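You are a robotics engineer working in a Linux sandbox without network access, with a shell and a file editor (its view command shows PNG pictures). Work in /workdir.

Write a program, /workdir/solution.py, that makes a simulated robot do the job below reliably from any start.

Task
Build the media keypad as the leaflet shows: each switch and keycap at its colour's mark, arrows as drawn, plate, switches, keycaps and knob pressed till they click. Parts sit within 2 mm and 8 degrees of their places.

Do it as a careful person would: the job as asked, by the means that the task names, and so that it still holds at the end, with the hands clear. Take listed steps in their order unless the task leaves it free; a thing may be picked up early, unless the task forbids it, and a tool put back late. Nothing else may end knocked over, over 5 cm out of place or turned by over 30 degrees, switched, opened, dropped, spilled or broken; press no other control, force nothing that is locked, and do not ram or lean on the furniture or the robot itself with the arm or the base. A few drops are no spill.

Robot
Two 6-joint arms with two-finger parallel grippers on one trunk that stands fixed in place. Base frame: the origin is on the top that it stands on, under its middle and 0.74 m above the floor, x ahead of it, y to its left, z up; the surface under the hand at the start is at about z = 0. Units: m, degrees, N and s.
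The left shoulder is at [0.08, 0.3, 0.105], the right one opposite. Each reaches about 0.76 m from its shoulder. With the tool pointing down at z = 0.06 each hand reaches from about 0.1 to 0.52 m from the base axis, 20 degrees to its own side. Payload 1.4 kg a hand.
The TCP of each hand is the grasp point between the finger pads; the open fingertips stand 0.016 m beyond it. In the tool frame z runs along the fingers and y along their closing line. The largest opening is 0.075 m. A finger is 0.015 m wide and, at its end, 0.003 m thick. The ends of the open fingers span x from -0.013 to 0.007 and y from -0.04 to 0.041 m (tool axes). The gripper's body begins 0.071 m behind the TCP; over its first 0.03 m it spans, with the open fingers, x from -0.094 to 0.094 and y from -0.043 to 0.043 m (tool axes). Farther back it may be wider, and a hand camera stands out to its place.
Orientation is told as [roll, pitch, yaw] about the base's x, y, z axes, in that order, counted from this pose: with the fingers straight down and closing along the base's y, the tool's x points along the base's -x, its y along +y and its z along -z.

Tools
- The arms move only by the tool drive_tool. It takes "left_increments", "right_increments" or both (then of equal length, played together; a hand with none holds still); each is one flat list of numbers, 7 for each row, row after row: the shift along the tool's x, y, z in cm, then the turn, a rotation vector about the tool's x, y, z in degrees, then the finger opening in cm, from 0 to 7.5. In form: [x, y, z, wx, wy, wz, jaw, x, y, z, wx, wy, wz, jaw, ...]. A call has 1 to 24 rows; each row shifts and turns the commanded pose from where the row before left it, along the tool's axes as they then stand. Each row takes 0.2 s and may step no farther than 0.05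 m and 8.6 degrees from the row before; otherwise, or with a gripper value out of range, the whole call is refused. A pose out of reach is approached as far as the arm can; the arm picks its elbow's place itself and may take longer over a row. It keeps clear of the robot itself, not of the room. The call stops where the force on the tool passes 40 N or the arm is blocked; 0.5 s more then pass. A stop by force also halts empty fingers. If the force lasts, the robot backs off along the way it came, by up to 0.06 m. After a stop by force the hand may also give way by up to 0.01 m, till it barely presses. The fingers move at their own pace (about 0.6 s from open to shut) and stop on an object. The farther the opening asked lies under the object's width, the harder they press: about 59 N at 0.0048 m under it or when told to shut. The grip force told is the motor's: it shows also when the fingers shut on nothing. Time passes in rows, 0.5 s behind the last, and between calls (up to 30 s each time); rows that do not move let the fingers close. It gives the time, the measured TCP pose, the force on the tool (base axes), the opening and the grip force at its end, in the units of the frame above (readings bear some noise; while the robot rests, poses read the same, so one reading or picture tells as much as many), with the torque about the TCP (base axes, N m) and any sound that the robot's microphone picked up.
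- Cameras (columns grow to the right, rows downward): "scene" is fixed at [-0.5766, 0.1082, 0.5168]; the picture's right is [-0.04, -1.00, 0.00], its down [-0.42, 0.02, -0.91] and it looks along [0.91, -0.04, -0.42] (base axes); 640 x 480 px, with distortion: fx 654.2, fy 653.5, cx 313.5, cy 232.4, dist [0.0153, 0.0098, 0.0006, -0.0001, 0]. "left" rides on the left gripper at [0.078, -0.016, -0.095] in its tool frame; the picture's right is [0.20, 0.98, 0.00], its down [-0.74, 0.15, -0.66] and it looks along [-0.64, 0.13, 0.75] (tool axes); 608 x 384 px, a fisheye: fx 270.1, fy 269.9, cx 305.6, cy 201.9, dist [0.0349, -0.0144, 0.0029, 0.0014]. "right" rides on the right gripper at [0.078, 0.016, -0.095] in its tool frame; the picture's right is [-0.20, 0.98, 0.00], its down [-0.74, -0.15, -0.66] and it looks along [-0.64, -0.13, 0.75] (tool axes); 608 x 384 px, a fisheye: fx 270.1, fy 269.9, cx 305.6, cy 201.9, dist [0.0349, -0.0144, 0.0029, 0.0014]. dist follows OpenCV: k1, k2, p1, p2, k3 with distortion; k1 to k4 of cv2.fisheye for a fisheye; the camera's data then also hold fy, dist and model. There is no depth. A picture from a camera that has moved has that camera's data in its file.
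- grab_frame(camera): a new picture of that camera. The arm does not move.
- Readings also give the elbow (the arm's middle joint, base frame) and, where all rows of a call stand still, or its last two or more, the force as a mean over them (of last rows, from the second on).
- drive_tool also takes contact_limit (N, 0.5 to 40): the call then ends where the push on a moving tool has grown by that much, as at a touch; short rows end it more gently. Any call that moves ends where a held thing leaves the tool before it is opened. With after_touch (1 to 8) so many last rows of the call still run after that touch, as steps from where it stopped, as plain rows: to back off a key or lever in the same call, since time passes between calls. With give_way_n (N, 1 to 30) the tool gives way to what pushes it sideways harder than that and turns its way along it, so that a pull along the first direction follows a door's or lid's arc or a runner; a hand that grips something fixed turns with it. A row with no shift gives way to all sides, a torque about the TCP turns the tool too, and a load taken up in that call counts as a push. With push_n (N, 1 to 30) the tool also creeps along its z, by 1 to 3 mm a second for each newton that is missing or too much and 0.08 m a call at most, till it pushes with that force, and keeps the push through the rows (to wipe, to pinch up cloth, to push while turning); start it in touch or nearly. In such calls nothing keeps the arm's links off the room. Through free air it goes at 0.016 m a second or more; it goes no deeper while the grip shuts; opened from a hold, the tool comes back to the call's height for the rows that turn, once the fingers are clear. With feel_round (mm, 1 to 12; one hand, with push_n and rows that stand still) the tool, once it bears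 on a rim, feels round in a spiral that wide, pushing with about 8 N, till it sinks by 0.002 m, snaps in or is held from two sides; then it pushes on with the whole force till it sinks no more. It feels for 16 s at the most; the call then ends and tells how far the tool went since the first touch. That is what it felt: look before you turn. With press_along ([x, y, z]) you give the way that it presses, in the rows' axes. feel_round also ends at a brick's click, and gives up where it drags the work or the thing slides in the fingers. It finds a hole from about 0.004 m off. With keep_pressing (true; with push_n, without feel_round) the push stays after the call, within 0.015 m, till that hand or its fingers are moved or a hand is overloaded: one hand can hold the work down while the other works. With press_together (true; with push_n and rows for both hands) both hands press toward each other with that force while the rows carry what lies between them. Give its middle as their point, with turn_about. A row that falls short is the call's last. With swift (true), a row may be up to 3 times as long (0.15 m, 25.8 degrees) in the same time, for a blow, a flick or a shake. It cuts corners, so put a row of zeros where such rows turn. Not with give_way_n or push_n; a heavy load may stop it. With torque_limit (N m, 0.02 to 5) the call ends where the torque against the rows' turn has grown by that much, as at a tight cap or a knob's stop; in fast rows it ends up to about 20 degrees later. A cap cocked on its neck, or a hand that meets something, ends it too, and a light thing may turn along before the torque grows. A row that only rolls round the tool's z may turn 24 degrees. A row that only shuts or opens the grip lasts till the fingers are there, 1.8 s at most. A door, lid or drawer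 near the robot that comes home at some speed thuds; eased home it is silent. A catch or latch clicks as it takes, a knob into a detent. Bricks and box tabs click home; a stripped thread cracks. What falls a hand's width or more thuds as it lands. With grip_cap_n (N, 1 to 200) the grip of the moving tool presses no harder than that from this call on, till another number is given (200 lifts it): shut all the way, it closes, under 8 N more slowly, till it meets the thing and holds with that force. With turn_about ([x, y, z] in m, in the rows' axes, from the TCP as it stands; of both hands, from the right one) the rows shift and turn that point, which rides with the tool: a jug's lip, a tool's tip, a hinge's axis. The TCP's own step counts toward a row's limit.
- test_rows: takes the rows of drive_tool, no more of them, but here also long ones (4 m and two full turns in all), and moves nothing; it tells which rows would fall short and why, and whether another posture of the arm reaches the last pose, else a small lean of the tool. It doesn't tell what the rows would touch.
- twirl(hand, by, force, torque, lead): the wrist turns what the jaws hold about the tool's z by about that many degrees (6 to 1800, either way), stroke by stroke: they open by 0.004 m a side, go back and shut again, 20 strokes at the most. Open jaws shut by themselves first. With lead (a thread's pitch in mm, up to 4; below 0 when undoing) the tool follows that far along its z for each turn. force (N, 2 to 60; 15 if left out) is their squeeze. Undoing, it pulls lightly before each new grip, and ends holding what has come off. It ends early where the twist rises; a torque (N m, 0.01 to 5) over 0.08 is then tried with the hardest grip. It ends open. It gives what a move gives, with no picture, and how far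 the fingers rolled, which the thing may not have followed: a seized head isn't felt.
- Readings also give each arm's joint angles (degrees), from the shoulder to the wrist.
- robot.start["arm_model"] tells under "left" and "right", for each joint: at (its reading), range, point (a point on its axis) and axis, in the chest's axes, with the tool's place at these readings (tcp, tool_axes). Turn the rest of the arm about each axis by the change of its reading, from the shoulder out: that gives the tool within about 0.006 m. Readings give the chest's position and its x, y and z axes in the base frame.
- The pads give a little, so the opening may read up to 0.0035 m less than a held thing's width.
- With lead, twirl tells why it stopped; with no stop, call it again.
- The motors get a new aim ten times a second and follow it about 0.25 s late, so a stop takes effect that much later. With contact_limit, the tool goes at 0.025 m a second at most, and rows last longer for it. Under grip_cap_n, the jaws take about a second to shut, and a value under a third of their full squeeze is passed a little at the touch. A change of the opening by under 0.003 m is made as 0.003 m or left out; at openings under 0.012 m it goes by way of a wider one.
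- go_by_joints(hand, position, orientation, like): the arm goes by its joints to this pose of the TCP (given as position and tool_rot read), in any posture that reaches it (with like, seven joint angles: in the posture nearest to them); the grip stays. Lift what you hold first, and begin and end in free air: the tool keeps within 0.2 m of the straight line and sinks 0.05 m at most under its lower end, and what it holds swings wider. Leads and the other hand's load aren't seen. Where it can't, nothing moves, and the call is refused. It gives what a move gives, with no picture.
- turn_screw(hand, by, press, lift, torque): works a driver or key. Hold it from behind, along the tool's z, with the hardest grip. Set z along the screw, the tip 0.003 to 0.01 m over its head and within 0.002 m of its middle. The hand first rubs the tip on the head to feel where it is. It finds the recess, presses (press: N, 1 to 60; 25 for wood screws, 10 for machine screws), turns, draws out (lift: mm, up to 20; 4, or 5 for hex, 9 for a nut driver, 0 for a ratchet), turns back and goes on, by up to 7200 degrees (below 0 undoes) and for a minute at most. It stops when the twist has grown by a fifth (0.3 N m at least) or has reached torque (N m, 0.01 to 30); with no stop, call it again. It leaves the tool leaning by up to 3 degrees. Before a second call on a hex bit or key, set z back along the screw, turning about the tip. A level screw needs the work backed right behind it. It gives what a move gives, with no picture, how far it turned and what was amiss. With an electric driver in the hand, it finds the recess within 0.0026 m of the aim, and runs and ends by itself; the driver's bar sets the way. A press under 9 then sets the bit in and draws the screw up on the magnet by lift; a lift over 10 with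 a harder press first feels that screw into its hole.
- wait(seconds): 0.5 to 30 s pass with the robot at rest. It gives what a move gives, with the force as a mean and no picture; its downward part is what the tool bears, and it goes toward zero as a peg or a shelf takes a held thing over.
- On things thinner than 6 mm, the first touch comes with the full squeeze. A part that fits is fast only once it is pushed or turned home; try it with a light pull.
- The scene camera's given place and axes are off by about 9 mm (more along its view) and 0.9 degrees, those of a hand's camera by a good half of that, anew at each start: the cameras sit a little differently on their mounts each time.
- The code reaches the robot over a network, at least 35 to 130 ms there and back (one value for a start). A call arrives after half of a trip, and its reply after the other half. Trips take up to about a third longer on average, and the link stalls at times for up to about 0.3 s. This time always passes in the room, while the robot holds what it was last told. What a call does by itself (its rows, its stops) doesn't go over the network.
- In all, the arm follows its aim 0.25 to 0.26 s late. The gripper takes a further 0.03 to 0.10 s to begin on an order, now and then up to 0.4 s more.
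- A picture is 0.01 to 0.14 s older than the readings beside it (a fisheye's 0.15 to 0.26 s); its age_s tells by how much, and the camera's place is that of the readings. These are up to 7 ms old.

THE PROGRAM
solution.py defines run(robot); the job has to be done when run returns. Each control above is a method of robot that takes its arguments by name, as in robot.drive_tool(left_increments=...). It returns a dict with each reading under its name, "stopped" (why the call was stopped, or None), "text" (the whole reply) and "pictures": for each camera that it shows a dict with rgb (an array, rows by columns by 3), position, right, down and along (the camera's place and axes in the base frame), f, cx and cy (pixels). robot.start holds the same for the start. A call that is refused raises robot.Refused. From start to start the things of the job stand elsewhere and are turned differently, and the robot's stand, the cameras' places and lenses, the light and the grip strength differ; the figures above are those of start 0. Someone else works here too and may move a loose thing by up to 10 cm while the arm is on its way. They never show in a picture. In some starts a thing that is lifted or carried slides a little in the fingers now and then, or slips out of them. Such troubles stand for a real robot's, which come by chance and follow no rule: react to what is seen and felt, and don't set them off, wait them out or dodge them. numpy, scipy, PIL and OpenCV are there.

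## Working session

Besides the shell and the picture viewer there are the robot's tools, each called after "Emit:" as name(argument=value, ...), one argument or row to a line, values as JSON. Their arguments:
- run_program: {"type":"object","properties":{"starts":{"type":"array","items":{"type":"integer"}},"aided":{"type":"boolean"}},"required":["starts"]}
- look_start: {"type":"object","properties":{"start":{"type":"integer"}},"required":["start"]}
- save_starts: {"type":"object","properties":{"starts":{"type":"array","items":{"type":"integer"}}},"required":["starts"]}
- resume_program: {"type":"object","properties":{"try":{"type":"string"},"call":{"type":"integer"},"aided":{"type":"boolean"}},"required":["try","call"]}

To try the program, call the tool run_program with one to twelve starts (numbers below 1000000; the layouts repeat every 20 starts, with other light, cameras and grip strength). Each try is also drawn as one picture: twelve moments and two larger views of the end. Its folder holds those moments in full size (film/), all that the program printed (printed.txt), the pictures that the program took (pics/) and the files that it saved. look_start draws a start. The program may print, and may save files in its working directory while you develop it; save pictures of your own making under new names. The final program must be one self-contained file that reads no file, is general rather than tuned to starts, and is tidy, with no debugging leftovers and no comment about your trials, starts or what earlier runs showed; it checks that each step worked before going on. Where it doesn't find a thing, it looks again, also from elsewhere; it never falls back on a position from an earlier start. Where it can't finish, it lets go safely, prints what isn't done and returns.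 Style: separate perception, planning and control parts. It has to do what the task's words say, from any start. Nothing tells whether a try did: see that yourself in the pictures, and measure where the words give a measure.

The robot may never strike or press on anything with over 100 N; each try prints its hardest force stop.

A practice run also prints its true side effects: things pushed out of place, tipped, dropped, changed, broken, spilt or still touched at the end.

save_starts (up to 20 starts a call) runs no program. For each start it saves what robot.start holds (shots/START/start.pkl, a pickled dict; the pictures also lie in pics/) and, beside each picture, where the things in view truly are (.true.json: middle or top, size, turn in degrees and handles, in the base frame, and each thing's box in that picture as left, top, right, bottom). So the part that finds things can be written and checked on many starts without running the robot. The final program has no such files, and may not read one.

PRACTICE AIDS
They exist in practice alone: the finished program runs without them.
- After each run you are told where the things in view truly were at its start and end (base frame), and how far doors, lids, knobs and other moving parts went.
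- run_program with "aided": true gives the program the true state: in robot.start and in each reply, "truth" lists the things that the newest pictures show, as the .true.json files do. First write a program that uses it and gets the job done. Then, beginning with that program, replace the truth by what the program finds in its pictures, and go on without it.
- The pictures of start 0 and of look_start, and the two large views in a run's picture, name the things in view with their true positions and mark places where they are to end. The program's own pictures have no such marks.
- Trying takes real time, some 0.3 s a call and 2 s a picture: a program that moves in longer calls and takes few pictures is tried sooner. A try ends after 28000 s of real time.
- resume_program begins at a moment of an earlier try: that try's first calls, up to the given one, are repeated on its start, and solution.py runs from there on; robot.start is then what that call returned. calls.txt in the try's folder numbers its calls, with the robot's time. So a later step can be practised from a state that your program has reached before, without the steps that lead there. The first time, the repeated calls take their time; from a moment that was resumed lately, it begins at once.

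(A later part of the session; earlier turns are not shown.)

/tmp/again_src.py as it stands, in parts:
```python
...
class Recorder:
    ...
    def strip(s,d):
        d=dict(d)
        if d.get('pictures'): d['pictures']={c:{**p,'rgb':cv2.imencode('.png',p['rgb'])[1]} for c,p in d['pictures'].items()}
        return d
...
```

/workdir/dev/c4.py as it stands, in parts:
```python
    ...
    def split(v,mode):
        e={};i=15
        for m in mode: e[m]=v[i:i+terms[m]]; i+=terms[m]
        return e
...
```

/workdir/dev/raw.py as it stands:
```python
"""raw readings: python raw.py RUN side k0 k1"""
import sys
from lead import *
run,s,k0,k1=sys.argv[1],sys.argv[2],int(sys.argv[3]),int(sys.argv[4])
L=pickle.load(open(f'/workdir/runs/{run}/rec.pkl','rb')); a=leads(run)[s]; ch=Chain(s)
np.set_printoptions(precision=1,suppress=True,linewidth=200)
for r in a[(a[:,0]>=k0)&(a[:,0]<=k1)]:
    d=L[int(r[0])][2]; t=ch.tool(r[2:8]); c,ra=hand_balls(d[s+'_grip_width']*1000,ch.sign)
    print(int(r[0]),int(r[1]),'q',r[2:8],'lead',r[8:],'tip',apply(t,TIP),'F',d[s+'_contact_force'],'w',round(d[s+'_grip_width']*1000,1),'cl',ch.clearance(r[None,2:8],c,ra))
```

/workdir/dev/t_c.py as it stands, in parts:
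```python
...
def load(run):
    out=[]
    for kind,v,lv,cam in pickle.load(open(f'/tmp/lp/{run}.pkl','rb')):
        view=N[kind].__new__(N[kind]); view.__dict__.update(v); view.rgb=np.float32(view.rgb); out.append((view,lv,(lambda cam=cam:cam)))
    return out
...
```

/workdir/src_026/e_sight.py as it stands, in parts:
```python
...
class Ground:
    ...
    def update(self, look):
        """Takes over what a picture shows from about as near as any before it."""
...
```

```bash
cd /workdir; cat > dev/snaps.py <<'E'
"""sounds and final heights of runs: python snaps.py 022 023"""
import sys,glob,pickle,re,collections
for f in sorted(sum((glob.glob(f'/workdir/runs/{r}_start*/rec.pkl') for r in sys.argv[1:]),[])):
    L=pickle.load(open(f,'rb')); c=collections.Counter(); T={}; odd=[]
    for k,(name,kw,d) in enumerate(L):
        for l in d.get('text','').splitlines():
            if l.lower().startswith('heard'):
                for w in l[6:].split(','): c[w.strip()]+=1
                if l.strip()!='heard: snap' or name!='drive_tool': odd.append((k,name[:5],l[7:]))
        T.update({t['name']:t for t in d.get('truth') or []})
    z=lambda s:[round(t['centre'][2]*1000) for n,t in T.items() if s in n]
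    print(f.split('/')[3],dict(c),odd,z('switch plate'),z('key switch'),z('keycap'),z('knob'))
E
python dev/snaps.py 022 023 024 025 026
```

```text
022_start48 {'snap': 12} [] [19] [23, 23, 23, 23, 23] [34, 34, 34, 34, 34] [31]
022_start62 {'snap': 12} [] [19] [23, 23, 23, 23, 23] [34, 34, 34, 34, 34] [31]
022_start63 {'snap': 12} [] [19] [23, 23, 23, 23, 23] [34, 34, 34, 34, 34] [31]
022_start64 {'snap': 12} [] [19] [23, 23, 23, 23, 23] [34, 34, 34, 34, 34] [31]
022_start65 {'snap': 12} [] [19] [23, 23, 23, 23, 23] [34, 34, 34, 34, 34] [31]
022_start66 {'snap': 12} [] [19] [23, 23, 23, 23, 23] [34, 34, 34, 34, 34] [31]
022_start67 {'snap': 12} [] [19] [23, 23, 23, 23, 23] [34, 34, 34, 34, 34] [31]
022_start72 {'snap': 12} [] [19] [23, 23, 23, 23, 23] [34, 34, 34, 34, 34] [31]
022_start74 {'snap': 12} [] [19] [23, 23, 23, 23, 23] [34, 34, 34, 34, 34] [31]
022_start75 {'snap': 12} [] [19] [23, 23, 23, 23, 23] [34, 34, 34, 34, 34] [31]
022_start77 {'snap': 12} [] [19] [23, 23, 23, 23, 23] [34, 34, 34, 34, 34] [31]
022_start85 {'snap': 12} [] [19] [23, 23, 23, 23, 23] [34, 34, 34, 34, 34] [31]
023_start105 {'snap': 12} [] [19] [23, 23, 23, 23, 23] [34, 34, 34, 34, 34] [31]
023_start80 {'snap': 12} [] [19] [23, 23, 23, 23, 23] [34, 34, 34, 34, 34] [31]
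023_start81 {'snap': 12} [] [19] [23, 23, 23, 23, 23] [34, 34, 34, 34, 34] [31]
023_start82 {'snap': 12} [] [19] [23, 23, 23, 23, 23] [34, 34, 34, 34, 34] [31]
023_start87 {'snap': 12} [] [19] [23, 23, 23, 23, 23] [34, 34, 34, 34, 34] [31]
023_start89 {'snap': 12} [] [19] [23, 23, 23, 23, 23] [34, 34, 34, 34, 34] [31]
023_start90 {'snap': 12} [] [19] [23, 23, 23, 23, 23] [34, 34, 34, 34, 34] [31]
023_start91 {'snap': 12} [] [19] [23, 23, 23, 23, 23] [34, 34, 34, 34, 34] [31]
023_start93 {'snap': 12} [] [19] [23, 23, 23, 23, 23] [34, 34, 34, 34, 34] [31]
023_start96 {'snap': 12} [] [19] [23, 23, 23, 23, 23] [34, 34, 34, 34, 34] [31]
023_start98 {'snap': 13, 'pop': 1} [(297, 'drive', 'pop'), (539, 'drive', 'snap, snap')] [19] [23, 23, 23, 23, 23] [34, 34, 34, 34, 34] [31]
023_start99 {'snap': 12} [] [19] [23, 23, 23, 23, 23] [34, 34, 34, 34, 34] [31]
024_start100 {'snap': 12} [] [19] [23, 23, 23, 23, 23] [34, 34, 34, 34, 34] [31]
024_start101 {'snap': 12} [] [19] [23, 23, 23, 23, 23] [34, 34, 34, 34, 34] [31]
024_start102 {'snap': 12} [] [19] [23, 23, 23, 23, 23] [34, 34, 34, 34, 34] [31]
024_start103 {'snap': 12, 'thud': 1} [(360, 'drive', 'thud')] [19] [23, 23, 23, 23, 23] [34, 34, 34, 34, 34] [31]
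024_start109 {'snap': 12} [] [19] [23, 23, 23, 23, 23] [34, 34, 34, 34, 34] [31]
024_start113 {'snap': 12} [] [19] [23, 23, 23, 23, 23] [34, 34, 34, 34, 34] [31]
024_start116 {'snap': 12, 'thud': 1} [(248, 'drive', 'thud')] [19] [23, 23, 23, 23, 23] [34, 34, 34, 34, 34] [31]
024_start117 {'snap': 12} [] [19] [23, 23, 23, 23, 23] [34, 34, 34, 34, 34] [31]
024_start119 {'snap': 12} [] [19] [23, 23, 23, 23, 23] [34, 34, 34, 34, 34] [31]
024_start125 {'snap': 12} [] [19] [23, 23, 23, 23, 23] [34, 34, 34, 34, 34] [31]
024_start89 {'snap': 12} [] [19] [23, 23, 23, 23, 23] [34, 34, 34, 34, 34] [31]
024_start96 {'snap': 12} [] [19] [23, 23, 23, 23, 23] [34, 34, 34, 34, 34] [31]
025_start103 {'snap': 12} [] [19] [23, 23, 23, 23, 23] [34, 34, 34, 34, 34] [31]
025_start120 {'snap': 12} [] [19] [23, 23, 23, 23, 23] [34, 34, 34, 34, 34] [31]
025_start122 {'snap': 12} [] [19] [23, 23, 23, 23, 23] [34, 34, 34, 34, 34] [31]
025_start126 {'snap': 13, 'pop': 1} [(564, 'drive', 'pop'), (881, 'drive', 'snap, snap')] [19] [23, 23, 23, 23, 23] [34, 34, 34, 34, 34] [31]
025_start127 {'snap': 12} [] [19] [23, 23, 23, 23, 23] [34, 34, 34, 34, 34] [31]
025_start128 {'snap': 12} [] [19] [23, 23, 23, 23, 23] [34, 34, 34, 34, 34] [31]
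025_start130 {'snap': 12} [] [19] [23, 23, 23, 23, 23] [34, 34, 34, 34, 34] [31]
025_start131 {'snap': 12} [] [19] [23, 23, 23, 23, 23] [34, 34, 34, 34, 34] [31]
025_start132 {'snap': 12} [] [19] [23, 23, 23, 23, 23] [34, 34, 34, 34, 34] [31]
025_start134 {'snap': 12} [] [19] [23, 23, 23, 23, 23] [34, 34, 34, 34, 34] [31]
025_start135 {'snap': 12} [] [19] [23, 23, 23, 23, 23] [34, 34, 34, 34, 34] [31]
025_start139 {'snap': 12} [] [19] [23, 23, 23, 23, 23] [34, 34, 34, 34, 34] [31]
026_start140 {'snap': 12, 'pop': 1} [(176, 'drive', 'pop')] [20] [24, 24, 24, 24, 24] [36, 36, 36, 36, 36] [31]
026_start141 {'snap': 12} [] [19] [23, 23, 23, 23, 23] [34, 34, 34, 34, 34] [31]
026_start146 {'snap': 12} [] [19] [23, 23, 23, 23, 23] [34, 34, 34, 34, 34] [31]
026_start149 {'snap': 12} [] [19] [23, 23, 23, 23, 23] [34, 34, 34, 34, 34] [31]
026_start151 {'snap': 12} [] [19] [23, 23, 23, 23, 23] [34, 34, 34, 34, 34] [31]
026_start152 {'snap': 12} [] [19] [23, 23, 23, 23, 23] [34, 34, 34, 34, 34] [31]
026_start154 {'snap': 12} [] [19] [23, 23, 23, 23, 23] [34, 34, 34, 34, 34] [31]
026_start155 {'snap': 12} [] [19] [23, 23, 23, 23, 23] [34, 34, 34, 34, 34] [31]
026_start156 {'snap': 12} [] [19] [23, 23, 23, 23, 23] [34, 34, 34, 34, 34] [31]
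026_start159 {'snap': 12} [] [19] [23, 23, 23, 23, 23] [34, 34, 34, 34, 34] [31]
026_start179 {'snap': 13, 'pop': 1} [(281, 'drive', 'pop')] [19] [23, 23, 23, 23, 23] [34, 34, 34, 34, 34] [31]
026_start199 {'snap': 12} [] [19] [23, 23, 23, 23, 23] [34, 34, 34, 34, 34] [31]
```

```bash
cd /workdir/dev; python raw.py 023_start98 right 288 302 | cut -c1-200;python raw.py 023_start98 left 288 302 | cut -c1-200; echo; python raw.py 025_start126 left 556 568 | cut -c1-200; echo;  python raw.py 026_start179 right 273 285 | cut -c1-200
```

```text
288 3 q [  0.3  21.4 100.3  66.9  86.   12.7] lead [-0.   0.3  0.   0.1 -0.  -0.1] tip [334.4 275.9  28. ] F [-0.3, -0.1, 1.0] w 14.4 cl [105.8]
289 3 q [  0.3  21.4 100.3  66.8  86.   12.7] lead [-0.   0.2  0.   0.1 -0.1 -0.1] tip [334.6 275.8  27.9] F [0.7, -0.7, 0.7] w 14.4 cl [105.9]
290 3 q [  0.4  21.4 100.3  66.9  86.   12.7] lead [-0.1  0.2  0.   0.1 -0.1 -0. ] tip [334.1 275.6  27.9] F [-0.3, -0.5, -0.4] w 14.4 cl [105.7]
291 3 q [  0.4  21.4 100.3  66.9  85.9  12.6] lead [-0.1  0.2  0.   0.1 -0.   0. ] tip [334.1 275.4  28. ] F [0.1, 0.5, 1.0] w 14.4 cl [105.6]
292 6 q [  0.3  23.  100.3  66.8  85.8  12.5] lead [0.  0.9 0.  0.2 0.1 0.1] tip [332.2 275.4  20.8] F [-1.9, 1.1, 2.8] w 14.4 cl [105.6]
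293 3 q [  0.4  23.2 100.2  66.6  86.   12.7] lead [-0.1  1.2  1.  -3.1  0.7 -0.3] tip [333.3 275.8  19.6] F [-1.1, -0.3, 6.5] w 14.4 cl [106.6]
294 2 q [  0.4  23.3 100.2  66.4  86.1  12.6] lead [ 0.   2.1  1.4 -4.9  1.4  0. ] tip [334. 276.  19.] F [-0.8, -0.2, 9.6] w 14.4 cl [106.9]
295 2 q [  0.5  23.4 100.3  66.2  86.2  12.7] lead [-0.1  2.8  1.8 -6.7  1.8 -0.2] tip [334.3 275.5  18. ] F [0.6, 1.0, 14.4] w 14.4 cl [107.5]
296 2 q [  0.4  23.5 100.3  66.1  86.3  12.9] lead [ 0.1  3.4  2.2 -8.6  2.2 -0.3] tip [334.4 276.1  17.2] F [0.5, -0.6, 17.1] w 14.4 cl [107.9]
297 2 q [  0.4  23.2 100.   67.2  86.   12.9] lead [ 0.   0.3  0.3 -1.   0.3  0. ] tip [332.2 275.4  21.1] F [1.7, 0.1, 1.8] w 14.4 cl [106.]
298 1 q [  0.4  23.2 100.   67.2  85.9  12.9] lead [-0.   0.   0.  -0.1  0.1  0. ] tip [332.  275.1  21.4] F [0.5, 0.3, 0.7] w 14.4 cl [105.8]
299 1 q [  0.4  23.2 100.   67.2  85.7  12.9] lead [-0.1  0.   0.1 -0.   0.3 -0. ] tip [332.5 274.2  21.6] F [-0.5, -0.9, -0.4] w 23.6 cl [106.1]
300 5 q [ 0.3 21.  94.  75.6 85.8 12.9] lead [-0.2 -0.5 -0.6  0.4  0.2 -0.3] tip [331.6 275.2  60.2] F [-1.6, -0.9, -1.5] w 23.6 cl [97.3]
301 1 q [ 0.3 21.  94.  75.6 85.8 12.9] lead [-0.2 -0.5 -0.6  0.4  0.2 -0.3] tip [331.6 275.2  60.2] F [-0.4, -0.2, -0.5] w 23.6 cl [97.3]

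556 3 q [ 36.4  41.   67.2  70.9  88.7 -23. ] lead [-0.1 -0.6  0.   0.1 -0.  -0. ] tip [395.2  69.5  28.1] F [0.0, -0.6, -0.1] w 14.4 cl [133.]
557 3 q [ 36.4  40.9  67.2  71.   88.7 -23. ] lead [-0.1 -0.5  0.   0.  -0.  -0. ] tip [395.1  69.6  28.4] F [1.1, -0.4, -0.3] w 14.4 cl [132.8]
558 7 q [ 36.5  41.4  67.3  70.9  88.6 -23. ] lead [-0.2  1.2 -0.   0.1  0.1 -0. ] tip [394.1  69.1  25.2] F [-0.8, 1.2, 2.5] w 14.3 cl [133.]
559 3 q [ 36.6  41.5  67.4  70.7  88.4 -23.1] lead [-0.1  2.1  1.1 -1.4 -0.4  0.1] tip [393.9  67.9  24. ] F [-0.2, 0.4, 5.6] w 14.4 cl [133.9]
560 2 q [ 36.6  41.5  67.9  70.   88.3 -23.4] lead [ 0.1  3.3  1.3 -1.8 -0.7  0.2] tip [394.2  67.9  21.5] F [1.7, -1.5, 10.8] w 14.4 cl [135.8]
561 3 q [ 36.5  41.6  68.   70.   88.2 -23.5] lead [ 0.   4.2  2.4 -3.2 -1.  -0. ] tip [394.1  67.9  20.3] F [-0.4, 0.3, 13.3] w 14.4 cl [136.1]
562 2 q [ 36.6  41.7  68.   69.9  88.2 -23.5] lead [-0.   5.2  2.9 -4.1 -1.4 -0.1] tip [393.9  67.9  19.3] F [0.6, -0.4, 19.4] w 14.3 cl [136.3]
563 2 q [ 36.6  41.6  68.5  69.4  88.2 -23.5] lead [-0.1  6.5  3.1 -4.5 -1.6 -0.2] tip [394.   67.3  18.3] F [-1.1, -0.9, 21.9] w 14.3 cl [137.6]
564 3 q [ 36.5  41.4  67.8  70.4  88.5 -23.6] lead [ 0.1  0.2  0.7 -1.  -0.3  0.1] tip [394.1  69.2  22.9] F [-4.0, 3.7, -0.4] w 14.4 cl [134.9]
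565 1 q [ 36.5  41.3  67.6  70.7  88.5 -23.7] lead [ 0.1  0.1  0.2 -0.3 -0.   0.1] tip [394.3  69.9  24.4] F [-2.9, 1.7, -0.2] w 14.4 cl [134.1]
566 1 q [ 36.5  41.3  67.5  70.7  88.5 -23.6] lead [ 0.   0.1  0.2 -0.3 -0.   0. ] tip [394.2  69.6  24.4] F [-0.8, 1.2, 0.3] w 23.4 cl [134.]
567 5 q [ 36.4  41.1  58.3  80.   88.5 -23.7] lead [-0.2  0.5 -0.4  0.3  0.  -0.2] tip [394.8  69.6  66.3] F [-1.6, 1.4, -0.5] w 23.4 cl [107.9]
568 1 q [ 36.4  41.1  58.3  80.   88.5 -23.7] lead [-0.2  0.5 -0.4  0.3  0.  -0.2] tip [394.8  69.6  66.3] F [-1.6, -0.2, -1.2] w 23.4 cl [107.9]

273 3 q [ -5.5  -9.1 135.   66.   84.   36. ] lead [0.2 0.  0.1 0.1 0.2 0.1] tip [ 187.4 -266.5   31.6] F [0.7, -0.5, 1.3] w 14.5 cl [51.6]
274 3 q [ -5.4  -9.1 135.   66.1  84.1  36.1] lead [ 0.1  0.   0.1  0.   0.1 -0. ] tip [ 187.2 -266.5   31.6] F [-0.1, -1.1, -0.9] w 14.5 cl [51.5]
275 5 q [ -5.3  -5.2 134.6  66.   84.   36.1] lead [ 0.   0.4  0.6  0.2  0.2 -0. ] tip [ 185.1 -265.8   25.6] F [0.3, -1.3, 3.7] w 14.5 cl [53.8]
276 3 q [ -5.5  -5.2 134.6  65.5  84.2  36. ] lead [ 0.1  0.5  0.7 -3.3  1.5  0.2] tip [ 186.8 -266.9   24.4] F [0.6, -0.6, 7.2] w 14.5 cl [55.]
277 2 q [ -5.6  -5.2 134.7  65.3  84.3  36. ] lead [ 0.1  0.9  1.1 -5.7  2.5  0.2] tip [ 187.2 -267.5   24. ] F [0.4, -0.1, 10.6] w 14.5 cl [55.1]
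278 2 q [ -5.6  -5.2 134.7  65.2  84.3  35.9] lead [ 0.1  1.2  1.6 -7.9  3.5  0.4] tip [ 187.5 -267.9   23.7] F [1.2, 0.8, 13.5] w 14.5 cl [55.4]
279 2 q [ -5.7  -5.1 134.7  65.1  84.3  35.9] lead [ 0.   1.4  1.9 -9.9  4.4  0.3] tip [ 187.8 -268.    23.3] F [-0.2, 0.4, 19.4] w 14.5 cl [55.7]
280 2 q [ -5.5  -5.1 134.8  64.9  84.4  35.9] lead [ -0.1   1.8   2.2 -12.    5.3   0.5] tip [ 187.7 -267.7   22.7] F [-0.7, -0.8, 21.6] w 14.5 cl [55.6]
281 3 q [ -5.5  -5.4 134.7  65.9  83.9  35.6] lead [ 0.   0.3  0.1 -0.9  0.5  0.3] tip [ 185.2 -266.1   25.6] F [1.3, -0.5, 2.8] w 14.5 cl [53.6]
282 1 q [ -5.6  -5.4 134.7  65.9  83.8  35.6] lead [ 0.1  0.   0.  -0.1  0.1  0. ] tip [ 185.2 -266.2   25.9] F [0.6, -0.2, 1.0] w 14.5 cl [53.6]
283 1 q [ -5.6  -5.4 134.6  66.1  83.9  35.6] lead [ 0.1 -0.   0.1 -0.3 -0.   0. ] tip [ 184.5 -266.3   26.2] F [0.2, -0.6, -0.4] w 23.4 cl [50.1]
284 5 q [ -5.1  -8.3 127.6  76.2  83.8  36. ] lead [ 0.1 -0.4 -0.5  0.3 -0.1  0.3] tip [ 185.7 -264.7   65.8] F [-2.1, -1.7, -1.0] w 23.4 cl [50.8]
285 1 q [ -5.1  -8.3 127.5  76.3  83.8  36. ] lead [ 0.1 -0.4 -0.4  0.3 -0.1  0.3] tip [ 185.9 -264.7   66. ] F [-0.4, -0.6, -0.6] w 23.4 cl [51.]
```

```bash
cd /workdir; cat src/b_shapes.py
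```

```text
# ======================================================================================
# The parts and the robot, as known beforehand
# ======================================================================================
# The keypad's x points toward the knob and the colour marks lie at -y. Each part's origin
# is the middle of its lowest face when it stands as it will in the keypad.

COLOURS = ("red", "yellow", "green", "blue", "purple")
KEY_X = dict(zip(COLOURS, (-64, -41, -18, 5, 28)))
KNOB_X = 58
PINS = ((-81, 15), (-81, -15), (81, 0))


def bore(radius, low, high, x=0.0, y=0.0):
    return prism(ring(radius, low, x, y, 12), high - low)


def taper(low_half, low, high_half, high, corner=0.0):
    return np.vstack([rectangle(half, half, z, corner=corner) for half, z in ((low_half, low), (high_half, high))])


def case_shape():
    solids = [Solid("black", prism(rectangle(87.4, 22.6, 3, corner=1.5), 9), step=4),
              *(Solid("black", prism(rectangle(72, 3.5, 12, y=y), 3.3), step=8) for y in (-15.6, 15.6)),
              Solid("black", prism(rectangle(88, 23.5, 0), 4), step=None)]
    for pin in PINS:
        solids.append(Solid("brass", bore(3.7, 12, 15.4, *pin)))
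        solids.append(Solid("brass", np.vstack([bore(2.2, 15.4, 21.8, *pin), ring(0.8, 24, *pin, 12)])))
    return solids


def board_shape():
    holes = [bore(2.88, 0, 1.4, *pin) for pin in PINS] + [bore(2.27, 0, 1.4, x) for x in KEY_X.values()]
    return [Solid("board", prism(rectangle(88, 23.95, 0, corner=3), 1.4), holes, step=4),
            Solid("steel", prism(rectangle(6, 6, 1.4, KNOB_X), 5.2), step=None),
            Solid("steel", bore(3, 6.6, 19, KNOB_X)),
            Solid("steel", prism(rectangle(4.5, 3.7, 1.4, 40, 20.5), 3.2), step=None)]


def plate_shape():
    holes = [bore(2.92, -0.1, 5, *pin) for pin in PINS]
    holes += [taper(7.3, -0.1, 7.17, 5) + x * X for x in (*KEY_X.values(), KNOB_X)]
    holes.append(prism(rectangle(6, 6, -0.1, 40, 21), 5.1))
    marks = [Solid(colour, prism(rectangle(6.96, 2.95, 5, x, -19), 0.03), step=3) for colour, x in KEY_X.items()]
    return [Solid("white", prism(rectangle(89, 26, -0.1, corner=3.5), 5.1), holes, step=4), *marks]


def switch_shape(colour):
    return [Solid("black", prism(ring(1.9, 0, sides=8), 3)),
            Solid("black", taper(6.55, 3.05, 6.91, 7.57, 0.94)),
            Solid(colour, taper(7.62, 7.57, 7.62, 8.65)),
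            Solid(colour, taper(7.6, 8.65, 6.53, 13.91, 1.84)),
            Solid("white", taper(2.61, 13.91, 2.61, 17.91), step=1.2)]


CAP_TOP = 10.93


def keycap_shape(colour):
    def arrow(back, tip, half):
        return np.array([(back, -half, CAP_TOP), (back, half, CAP_TOP), (tip, 0, CAP_TOP)])

    double = [arrow(-4.04, -0.29, 2.88), arrow(0.23, 4.04, 2.88)]
    signs = {"red": [ring(3.1, CAP_TOP, sides=12)], "yellow": [half * (-1, 1, 1) for half in double],
             "green": [arrow(-2.18, 3.28, 4.25)], "blue": double, "purple": [rectangle(2.85, 2.85, CAP_TOP)]}
    body = np.vstack([rectangle(9.03, 9.03, 0, corner=2.23), rectangle(7.71, 7.71, CAP_TOP, corner=1.95)])
    return [Solid(colour, body), *(Solid("white", prism(sign, 0.05), step=1.2) for sign in signs[colour])]


def knob_shape(skirt_step):
    top = [ring(radius, z, sides=24) for radius, z in ((10.66, 10), (10.66, 14.4), (10.4, 14.9))]
    return [Solid("black", np.vstack(top), step=2.5), Solid("black", prism(ring(10.66, 0, sides=24), 10), step=skirt_step)]


# One finger in the tool's frame, with its pad at y = 0: its cross sections from tip to root.
TIP_X, TIP_Z = 1.5, 15.5
TIP = np.array([TIP_X, 0, TIP_Z])
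FINGER = ([(6.9, 0, TIP_Z), (6.9, 2.8, TIP_Z), (-3.9, 0, TIP_Z), (-3.9, 2.8, TIP_Z), (-15.7, 0, 2.6)],
          [(7.05, 0.86, -11.7), (7.05, 7.5, -11.7), (-28.7, 0.86, -11.7), (-28.7, 4, -11.7)],
          [(7, 3.4, -53.9), (7, 25.2, -53.9), (-66.3, 3.4, -53.9), (-66.3, 8, -53.9)],
          [(7, 4.4, -78.4), (7, 25, -78.4), (-86, 4.4, -78.4), (-86, 12, -78.4)])


def fingers_shape(opening):
    return [Solid("finger", (np.array(low + high) + opening / 2 * Y) * (1, side, 1), step=3)
            for side in (1, -1) for low, high in zip(FINGER, FINGER[1:])]


def hand_probes(opening):
    """Points on the outside of the fingers, the gripper's body, the camera and the wrist."""
    heights = (-78.4, -53.9, -11.7, 2.6, TIP_Z)
    sections = [(7, 25, -86, 12), (7, 25, -66, 8), (7, 7.5, -29, 4), (7, 5, -16, 2), (7, 2.8, -3.9, 2.8)]
    finger = [(7, 0, TIP_Z), (-3.9, 0, TIP_Z), (-16, 0, 2.6)]
    for z in (TIP_Z, 9, 2.6, -4.5, -12, -25, -40, -54, -71):
        corners = np.array([np.interp(z, heights, values) for values in zip(*sections)])
        finger += [(*point, z) for point in np.linspace(corners[:2], corners[2:], 4)]
    finger = np.array(finger) + opening / 2 * Y
    boxes = (((-94, 10), range(-45, 46, 15), (-71, -101)), ((-110,), range(-45, 46, 15), (-103,)),
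             ((63, 97), (-33, 0, 33), (-83, -117)), ((-80, -8), (-36, 36), (-140, -210)))
    return np.vstack([finger, finger * (1, -1, 1), *(list(itertools.product(*box)) for box in boxes)])


def hand_balls(opening, sign):
    """Centres and radii of the balls that the robot keeps clear of itself."""
    finger = np.array([(0, 0, 8, 11), (-10, -1, -31, 26), (-13, 8, -65, 29), (-78, 10, -63, 24)]) + (0, opening / 2, 0, 0)
    balls = np.vstack([finger, finger * (1, -1, 1, 1), (-43, 0, -119, 32), (-48, 0, -180, 43), (84, sign * 19, -115, 20)])
    return balls[:, :3], balls[:, 3]


@dataclass
class Design:
    """What the leaflet tells of a part, and how it is handled."""

    name: str
    solids: list
    tone: str               # the colour by which it is spotted
    seat: tuple = ()        # its origin in the keypad
    turns: tuple = (0,)     # the turns about its upright at which it looks the same
    rests: tuple = ()       # the other ways in which it may lie, as turns about its x and y
    widths: dict = None     # for each turn of the fingers about its upright, the width between them
    diagonal: float = 0     # its width across the corners, if it may be moved to a better place by them
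    grip: tuple = ()        # the point that is gripped
    floor: float = 0        # how low the fingers may reach on it
    rim: float = 0          # how high over its seat it is caught when the aim is off
    sunk: float = 0         # how high it seems to stand at most once it has gone in
    force: float = 0        # the hardest push (N) to make it click; none where it only lies in place
    crown: tuple = ()       # the point on which a fingertip may press it home
    clarity: float = 0      # the share of its outline that a picture must show for it to be recognised
    matt: list = None       # its shape for a fit in the hand, without the edges that fade as they mirror the plate
    reversible: bool = False    # whether it looks the same upside down

    def resting(self):
        """Its poses on a level top, upright first."""
        points = np.vstack([solid.vertices for solid in self.solids])
        frames = [turn(X, roll) @ turn(Y, pitch) for roll, pitch in ((0, 0), *self.rests)]
        return [shift(z=-apply(frame, points)[:, 2].min()) @ frame for frame in frames]

    def grasps(self):
        """Tool poses in its frame, with their widths. However the tool is pitched, it reaches to the floor."""
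        ways = [(yaw, pitch, width) for yaw, width in self.widths.items() for pitch in range(-180, 180, 15)]
        ways += [(yaw, pitch, self.diagonal) for yaw in range(45, 360, 90) for pitch in range(-30, 31, 15) if self.diagonal]
        for yaw, pitch, width in ways:
            slant = abs((pitch + 45) % 90 - 45) * DEG
            depth = (self.grip[2] - self.floor - 5.4 * np.sin(slant)) / np.cos(slant)
            axes = turn(Z, yaw) @ pose(rotation=POINTING_DOWN) @ turn(Y, pitch)
            yield shift(*self.grip) @ axes @ shift(-TIP_X, 0, depth - TIP_Z), width


def designs():
    """The case, then the other parts in the leaflet's order."""
    quarters = (0, 90, 180, 270)
    yield Design("keypad case", case_shape(), "black")
    yield Design("circuit board", board_shape(), "green", (0, 0, 15.4), rests=((0, 12), (0, -12), (0, 25), (0, -25)),
                 widths=dict.fromkeys(quarters, 12), grip=(KNOB_X, 0, 4.5), floor=2.8, rim=8.6, sunk=4.5)
    yield Design("switch plate", plate_shape(), "white", (0, 0, 17),
                 widths={0: 52, 180: 52}, grip=(0, 0, 2.5), floor=0.8, rim=7, sunk=3.2, force=32, crown=(0, 15, 5))
    for colour, x in KEY_X.items():
        yield Design(colour + " key switch", switch_shape(colour), colour, (x, 0, 14.44),
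                     quarters, ((0, 99), (0, 31), (0, 78), (0, 137)),
                     widths=dict.fromkeys(quarters, 15), diagonal=20, grip=(0, 0, 11.5), floor=9.4,
                     rim=4.6, sunk=1.5, force=20, crown=(0, 0, 18), clarity=0.71)
    for colour, x in KEY_X.items():
        yield Design(colour + " keycap", keycap_shape(colour), colour, (x, 0, 30.3),
                     quarters if colour in ("red", "purple") else (0,), ((97, 0), (-97, 0), (0, 97), (0, -97), (180, 0)),
                     widths=dict.fromkeys(quarters, 17.5), diagonal=23, grip=(0, 0, 5.5), floor=3.5,
                     rim=2.2, sunk=0.5, force=24, crown=(0, 0, CAP_TOP), clarity=0.86)
    twelfths = tuple(range(0, 360, 30))
    yield Design("volume knob", knob_shape(2.5), "black", (KNOB_X, 0, 24), twelfths, ((0, 90), (0, 180)),
                 widths=dict.fromkeys(twelfths, 21.3), grip=(0, 0, 7.5), floor=5,
                 rim=10.5, sunk=4, force=32, crown=(0, 0, 15), clarity=0.85, matt=knob_shape(None), reversible=True)


class Chain:
    """The links of one arm: swivel, shoulder, elbow, wrist pitch, wrist yaw and roll."""

    LOW = np.array([-148, -88, 2, -88, 2, -118.0])
    HIGH = np.array([173, 118, 175, 88, 178, 118.0])
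    SHOULDER = np.array([20, 0, 105.0])
    UPPER, FORE, BEND, WRIST = 264.0, 252.25, 13.77, 74.5
    TOOL = np.array([44, 0, 165.9])
    PARKED = np.array([0, -20, 115, 82, 90, 0.0])

    def __init__(self, side):
        self.sign = 1 if side == "right" else -1
        self.foot = np.array([60, -self.sign * 300.0, 0])

    def skeleton(self, joints):
        """Places of the shoulder, the elbow and the two wrist axes, for one set of joint angles or a stack."""
        swivel, shoulder, elbow, pitch = np.moveaxis(joints, -1, 0)[:4, ..., None] * DEG
        outward = np.cos(swivel) * X + self.sign * np.sin(swivel) * Y
        slopes = (shoulder, shoulder + elbow - self.BEND * DEG, shoulder + elbow + pitch)
        points = [self.foot + self.SHOULDER[0] * outward + self.SHOULDER[2] * Z]
        for length, slope in zip((self.UPPER, self.FORE, self.WRIST), slopes):
            points.append(points[-1] + length * (np.sin(slope) * outward + np.cos(slope) * Z))
        return points

    def tool(self, joints):
        swivel, shoulder, elbow, pitch, yaw, roll = np.moveaxis(joints, -1, 0) * DEG
        axes = (spin_about(2, self.sign * swivel) @ spin_about(1, shoulder + elbow + pitch)
                @ spin_about(0, self.sign * (yaw - np.pi / 2)) @ spin_about(2, self.sign * roll))
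        tools = np.tile(np.eye(4), (*np.shape(swivel), 1, 1))
        tools[..., :3, :3], tools[..., :3, 3] = axes, self.skeleton(joints)[-1] + axes @ self.TOOL
        return tools

    def slopes(self, joints, point=(0, 0, 0)):
        """Twist of a point of the tool per degree of each joint."""
        here, *nudged = self.tool(np.vstack([joints, joints + 0.01 * np.eye(6)])) @ pose(point)
        return np.array([twist_between(here, there) for there in nudged]).T / 0.01

    def joints(self, tools):
        """Joint angles for one tool pose or a stack of them; NaN where out of reach."""
        axes = tools[..., :3, :3]
        wrist = tools[..., :3, 3] - axes @ self.TOOL - self.foot
        swivel = np.arctan2(wrist[..., 1], wrist[..., 0])
        cos, sin = np.cos(swivel)[..., None], np.sin(swivel)[..., None]
        ahead = cos * axes[..., 0, :] + sin * axes[..., 1, :]
        aside = cos * axes[..., 1, :] - sin * axes[..., 0, :]
        slope = np.arctan2(ahead[..., 2], axes[..., 2, 2]) % (2 * np.pi)
        out = np.hypot(wrist[..., 0], wrist[..., 1]) - self.SHOULDER[0] - self.WRIST * np.sin(slope)
        up = wrist[..., 2] - self.SHOULDER[2] - self.WRIST * np.cos(slope)
        fold = (out ** 2 + up ** 2 - self.UPPER ** 2 - self.FORE ** 2) / (2 * self.UPPER * self.FORE)
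        fold = np.arccos(np.where(np.abs(fold) < 1, fold, np.nan))
        shoulder = np.arctan2(out, up) - np.arctan2(self.FORE * np.sin(fold), self.UPPER + self.FORE * np.cos(fold))
        elbow = fold + self.BEND * DEG
        yaw = np.pi / 2 - self.sign * np.arcsin(aside[..., 2].clip(-1, 1))
        roll = self.sign * np.arctan2(aside[..., 0], aside[..., 1])
        return np.stack([self.sign * swivel, shoulder, elbow, slope - shoulder - elbow, yaw, roll], -1) / DEG

    def margin(self, joints):
        """Degrees left to the nearest joint limit or to a stretched elbow."""
        low = np.maximum(self.LOW, (-180, -180, self.BEND + 12, -180, 0, -180))
        return np.nan_to_num(np.minimum(joints - low, self.HIGH - joints).min(-1), nan=-90)

    def clearance(self, joints, centres, radii, berth=0):
        """Room left between balls on the tool and the robot itself, with a berth round its pole and the other arm parked."""
        shoulder, elbow, wrist, _ = (point[:, None] for point in self.skeleton(joints))
        hand = apply(self.tool(joints), centres)
        forearm = wrist + np.array([0, 0.33, 0.5, 0.67, 0.83])[:, None] * (elbow - wrist)
        balls = np.concatenate([hand, forearm], 1) * (1, -self.sign, 1)
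        capsules = (((0, 0, 0), (0, 0, 22), 53 + berth), ((7, 0, 74), (-257, 0, 674), 23 + berth),
                    ((65, 220, 40), (65, 380, 40), 32), ((65, -220, 40), (65, -380, 40), 32),
                    ((80, -300, 105), (-10, -300, 353), 65), ((210, -300, 160), (215, -300, 250), 80),
                    ((215, -300, 260), (215, -300, 400), 130))
        room = np.min([distance_to_segment(balls, np.array(start), np.array(end)) - radius
                       for start, end, radius in capsules], axis=0) - np.r_[radii, 40, 35, 38, 38, 38]
        return np.minimum(room.min(1), (distance_to_segment(hand, shoulder, elbow) - radii - 43).min(1))
```

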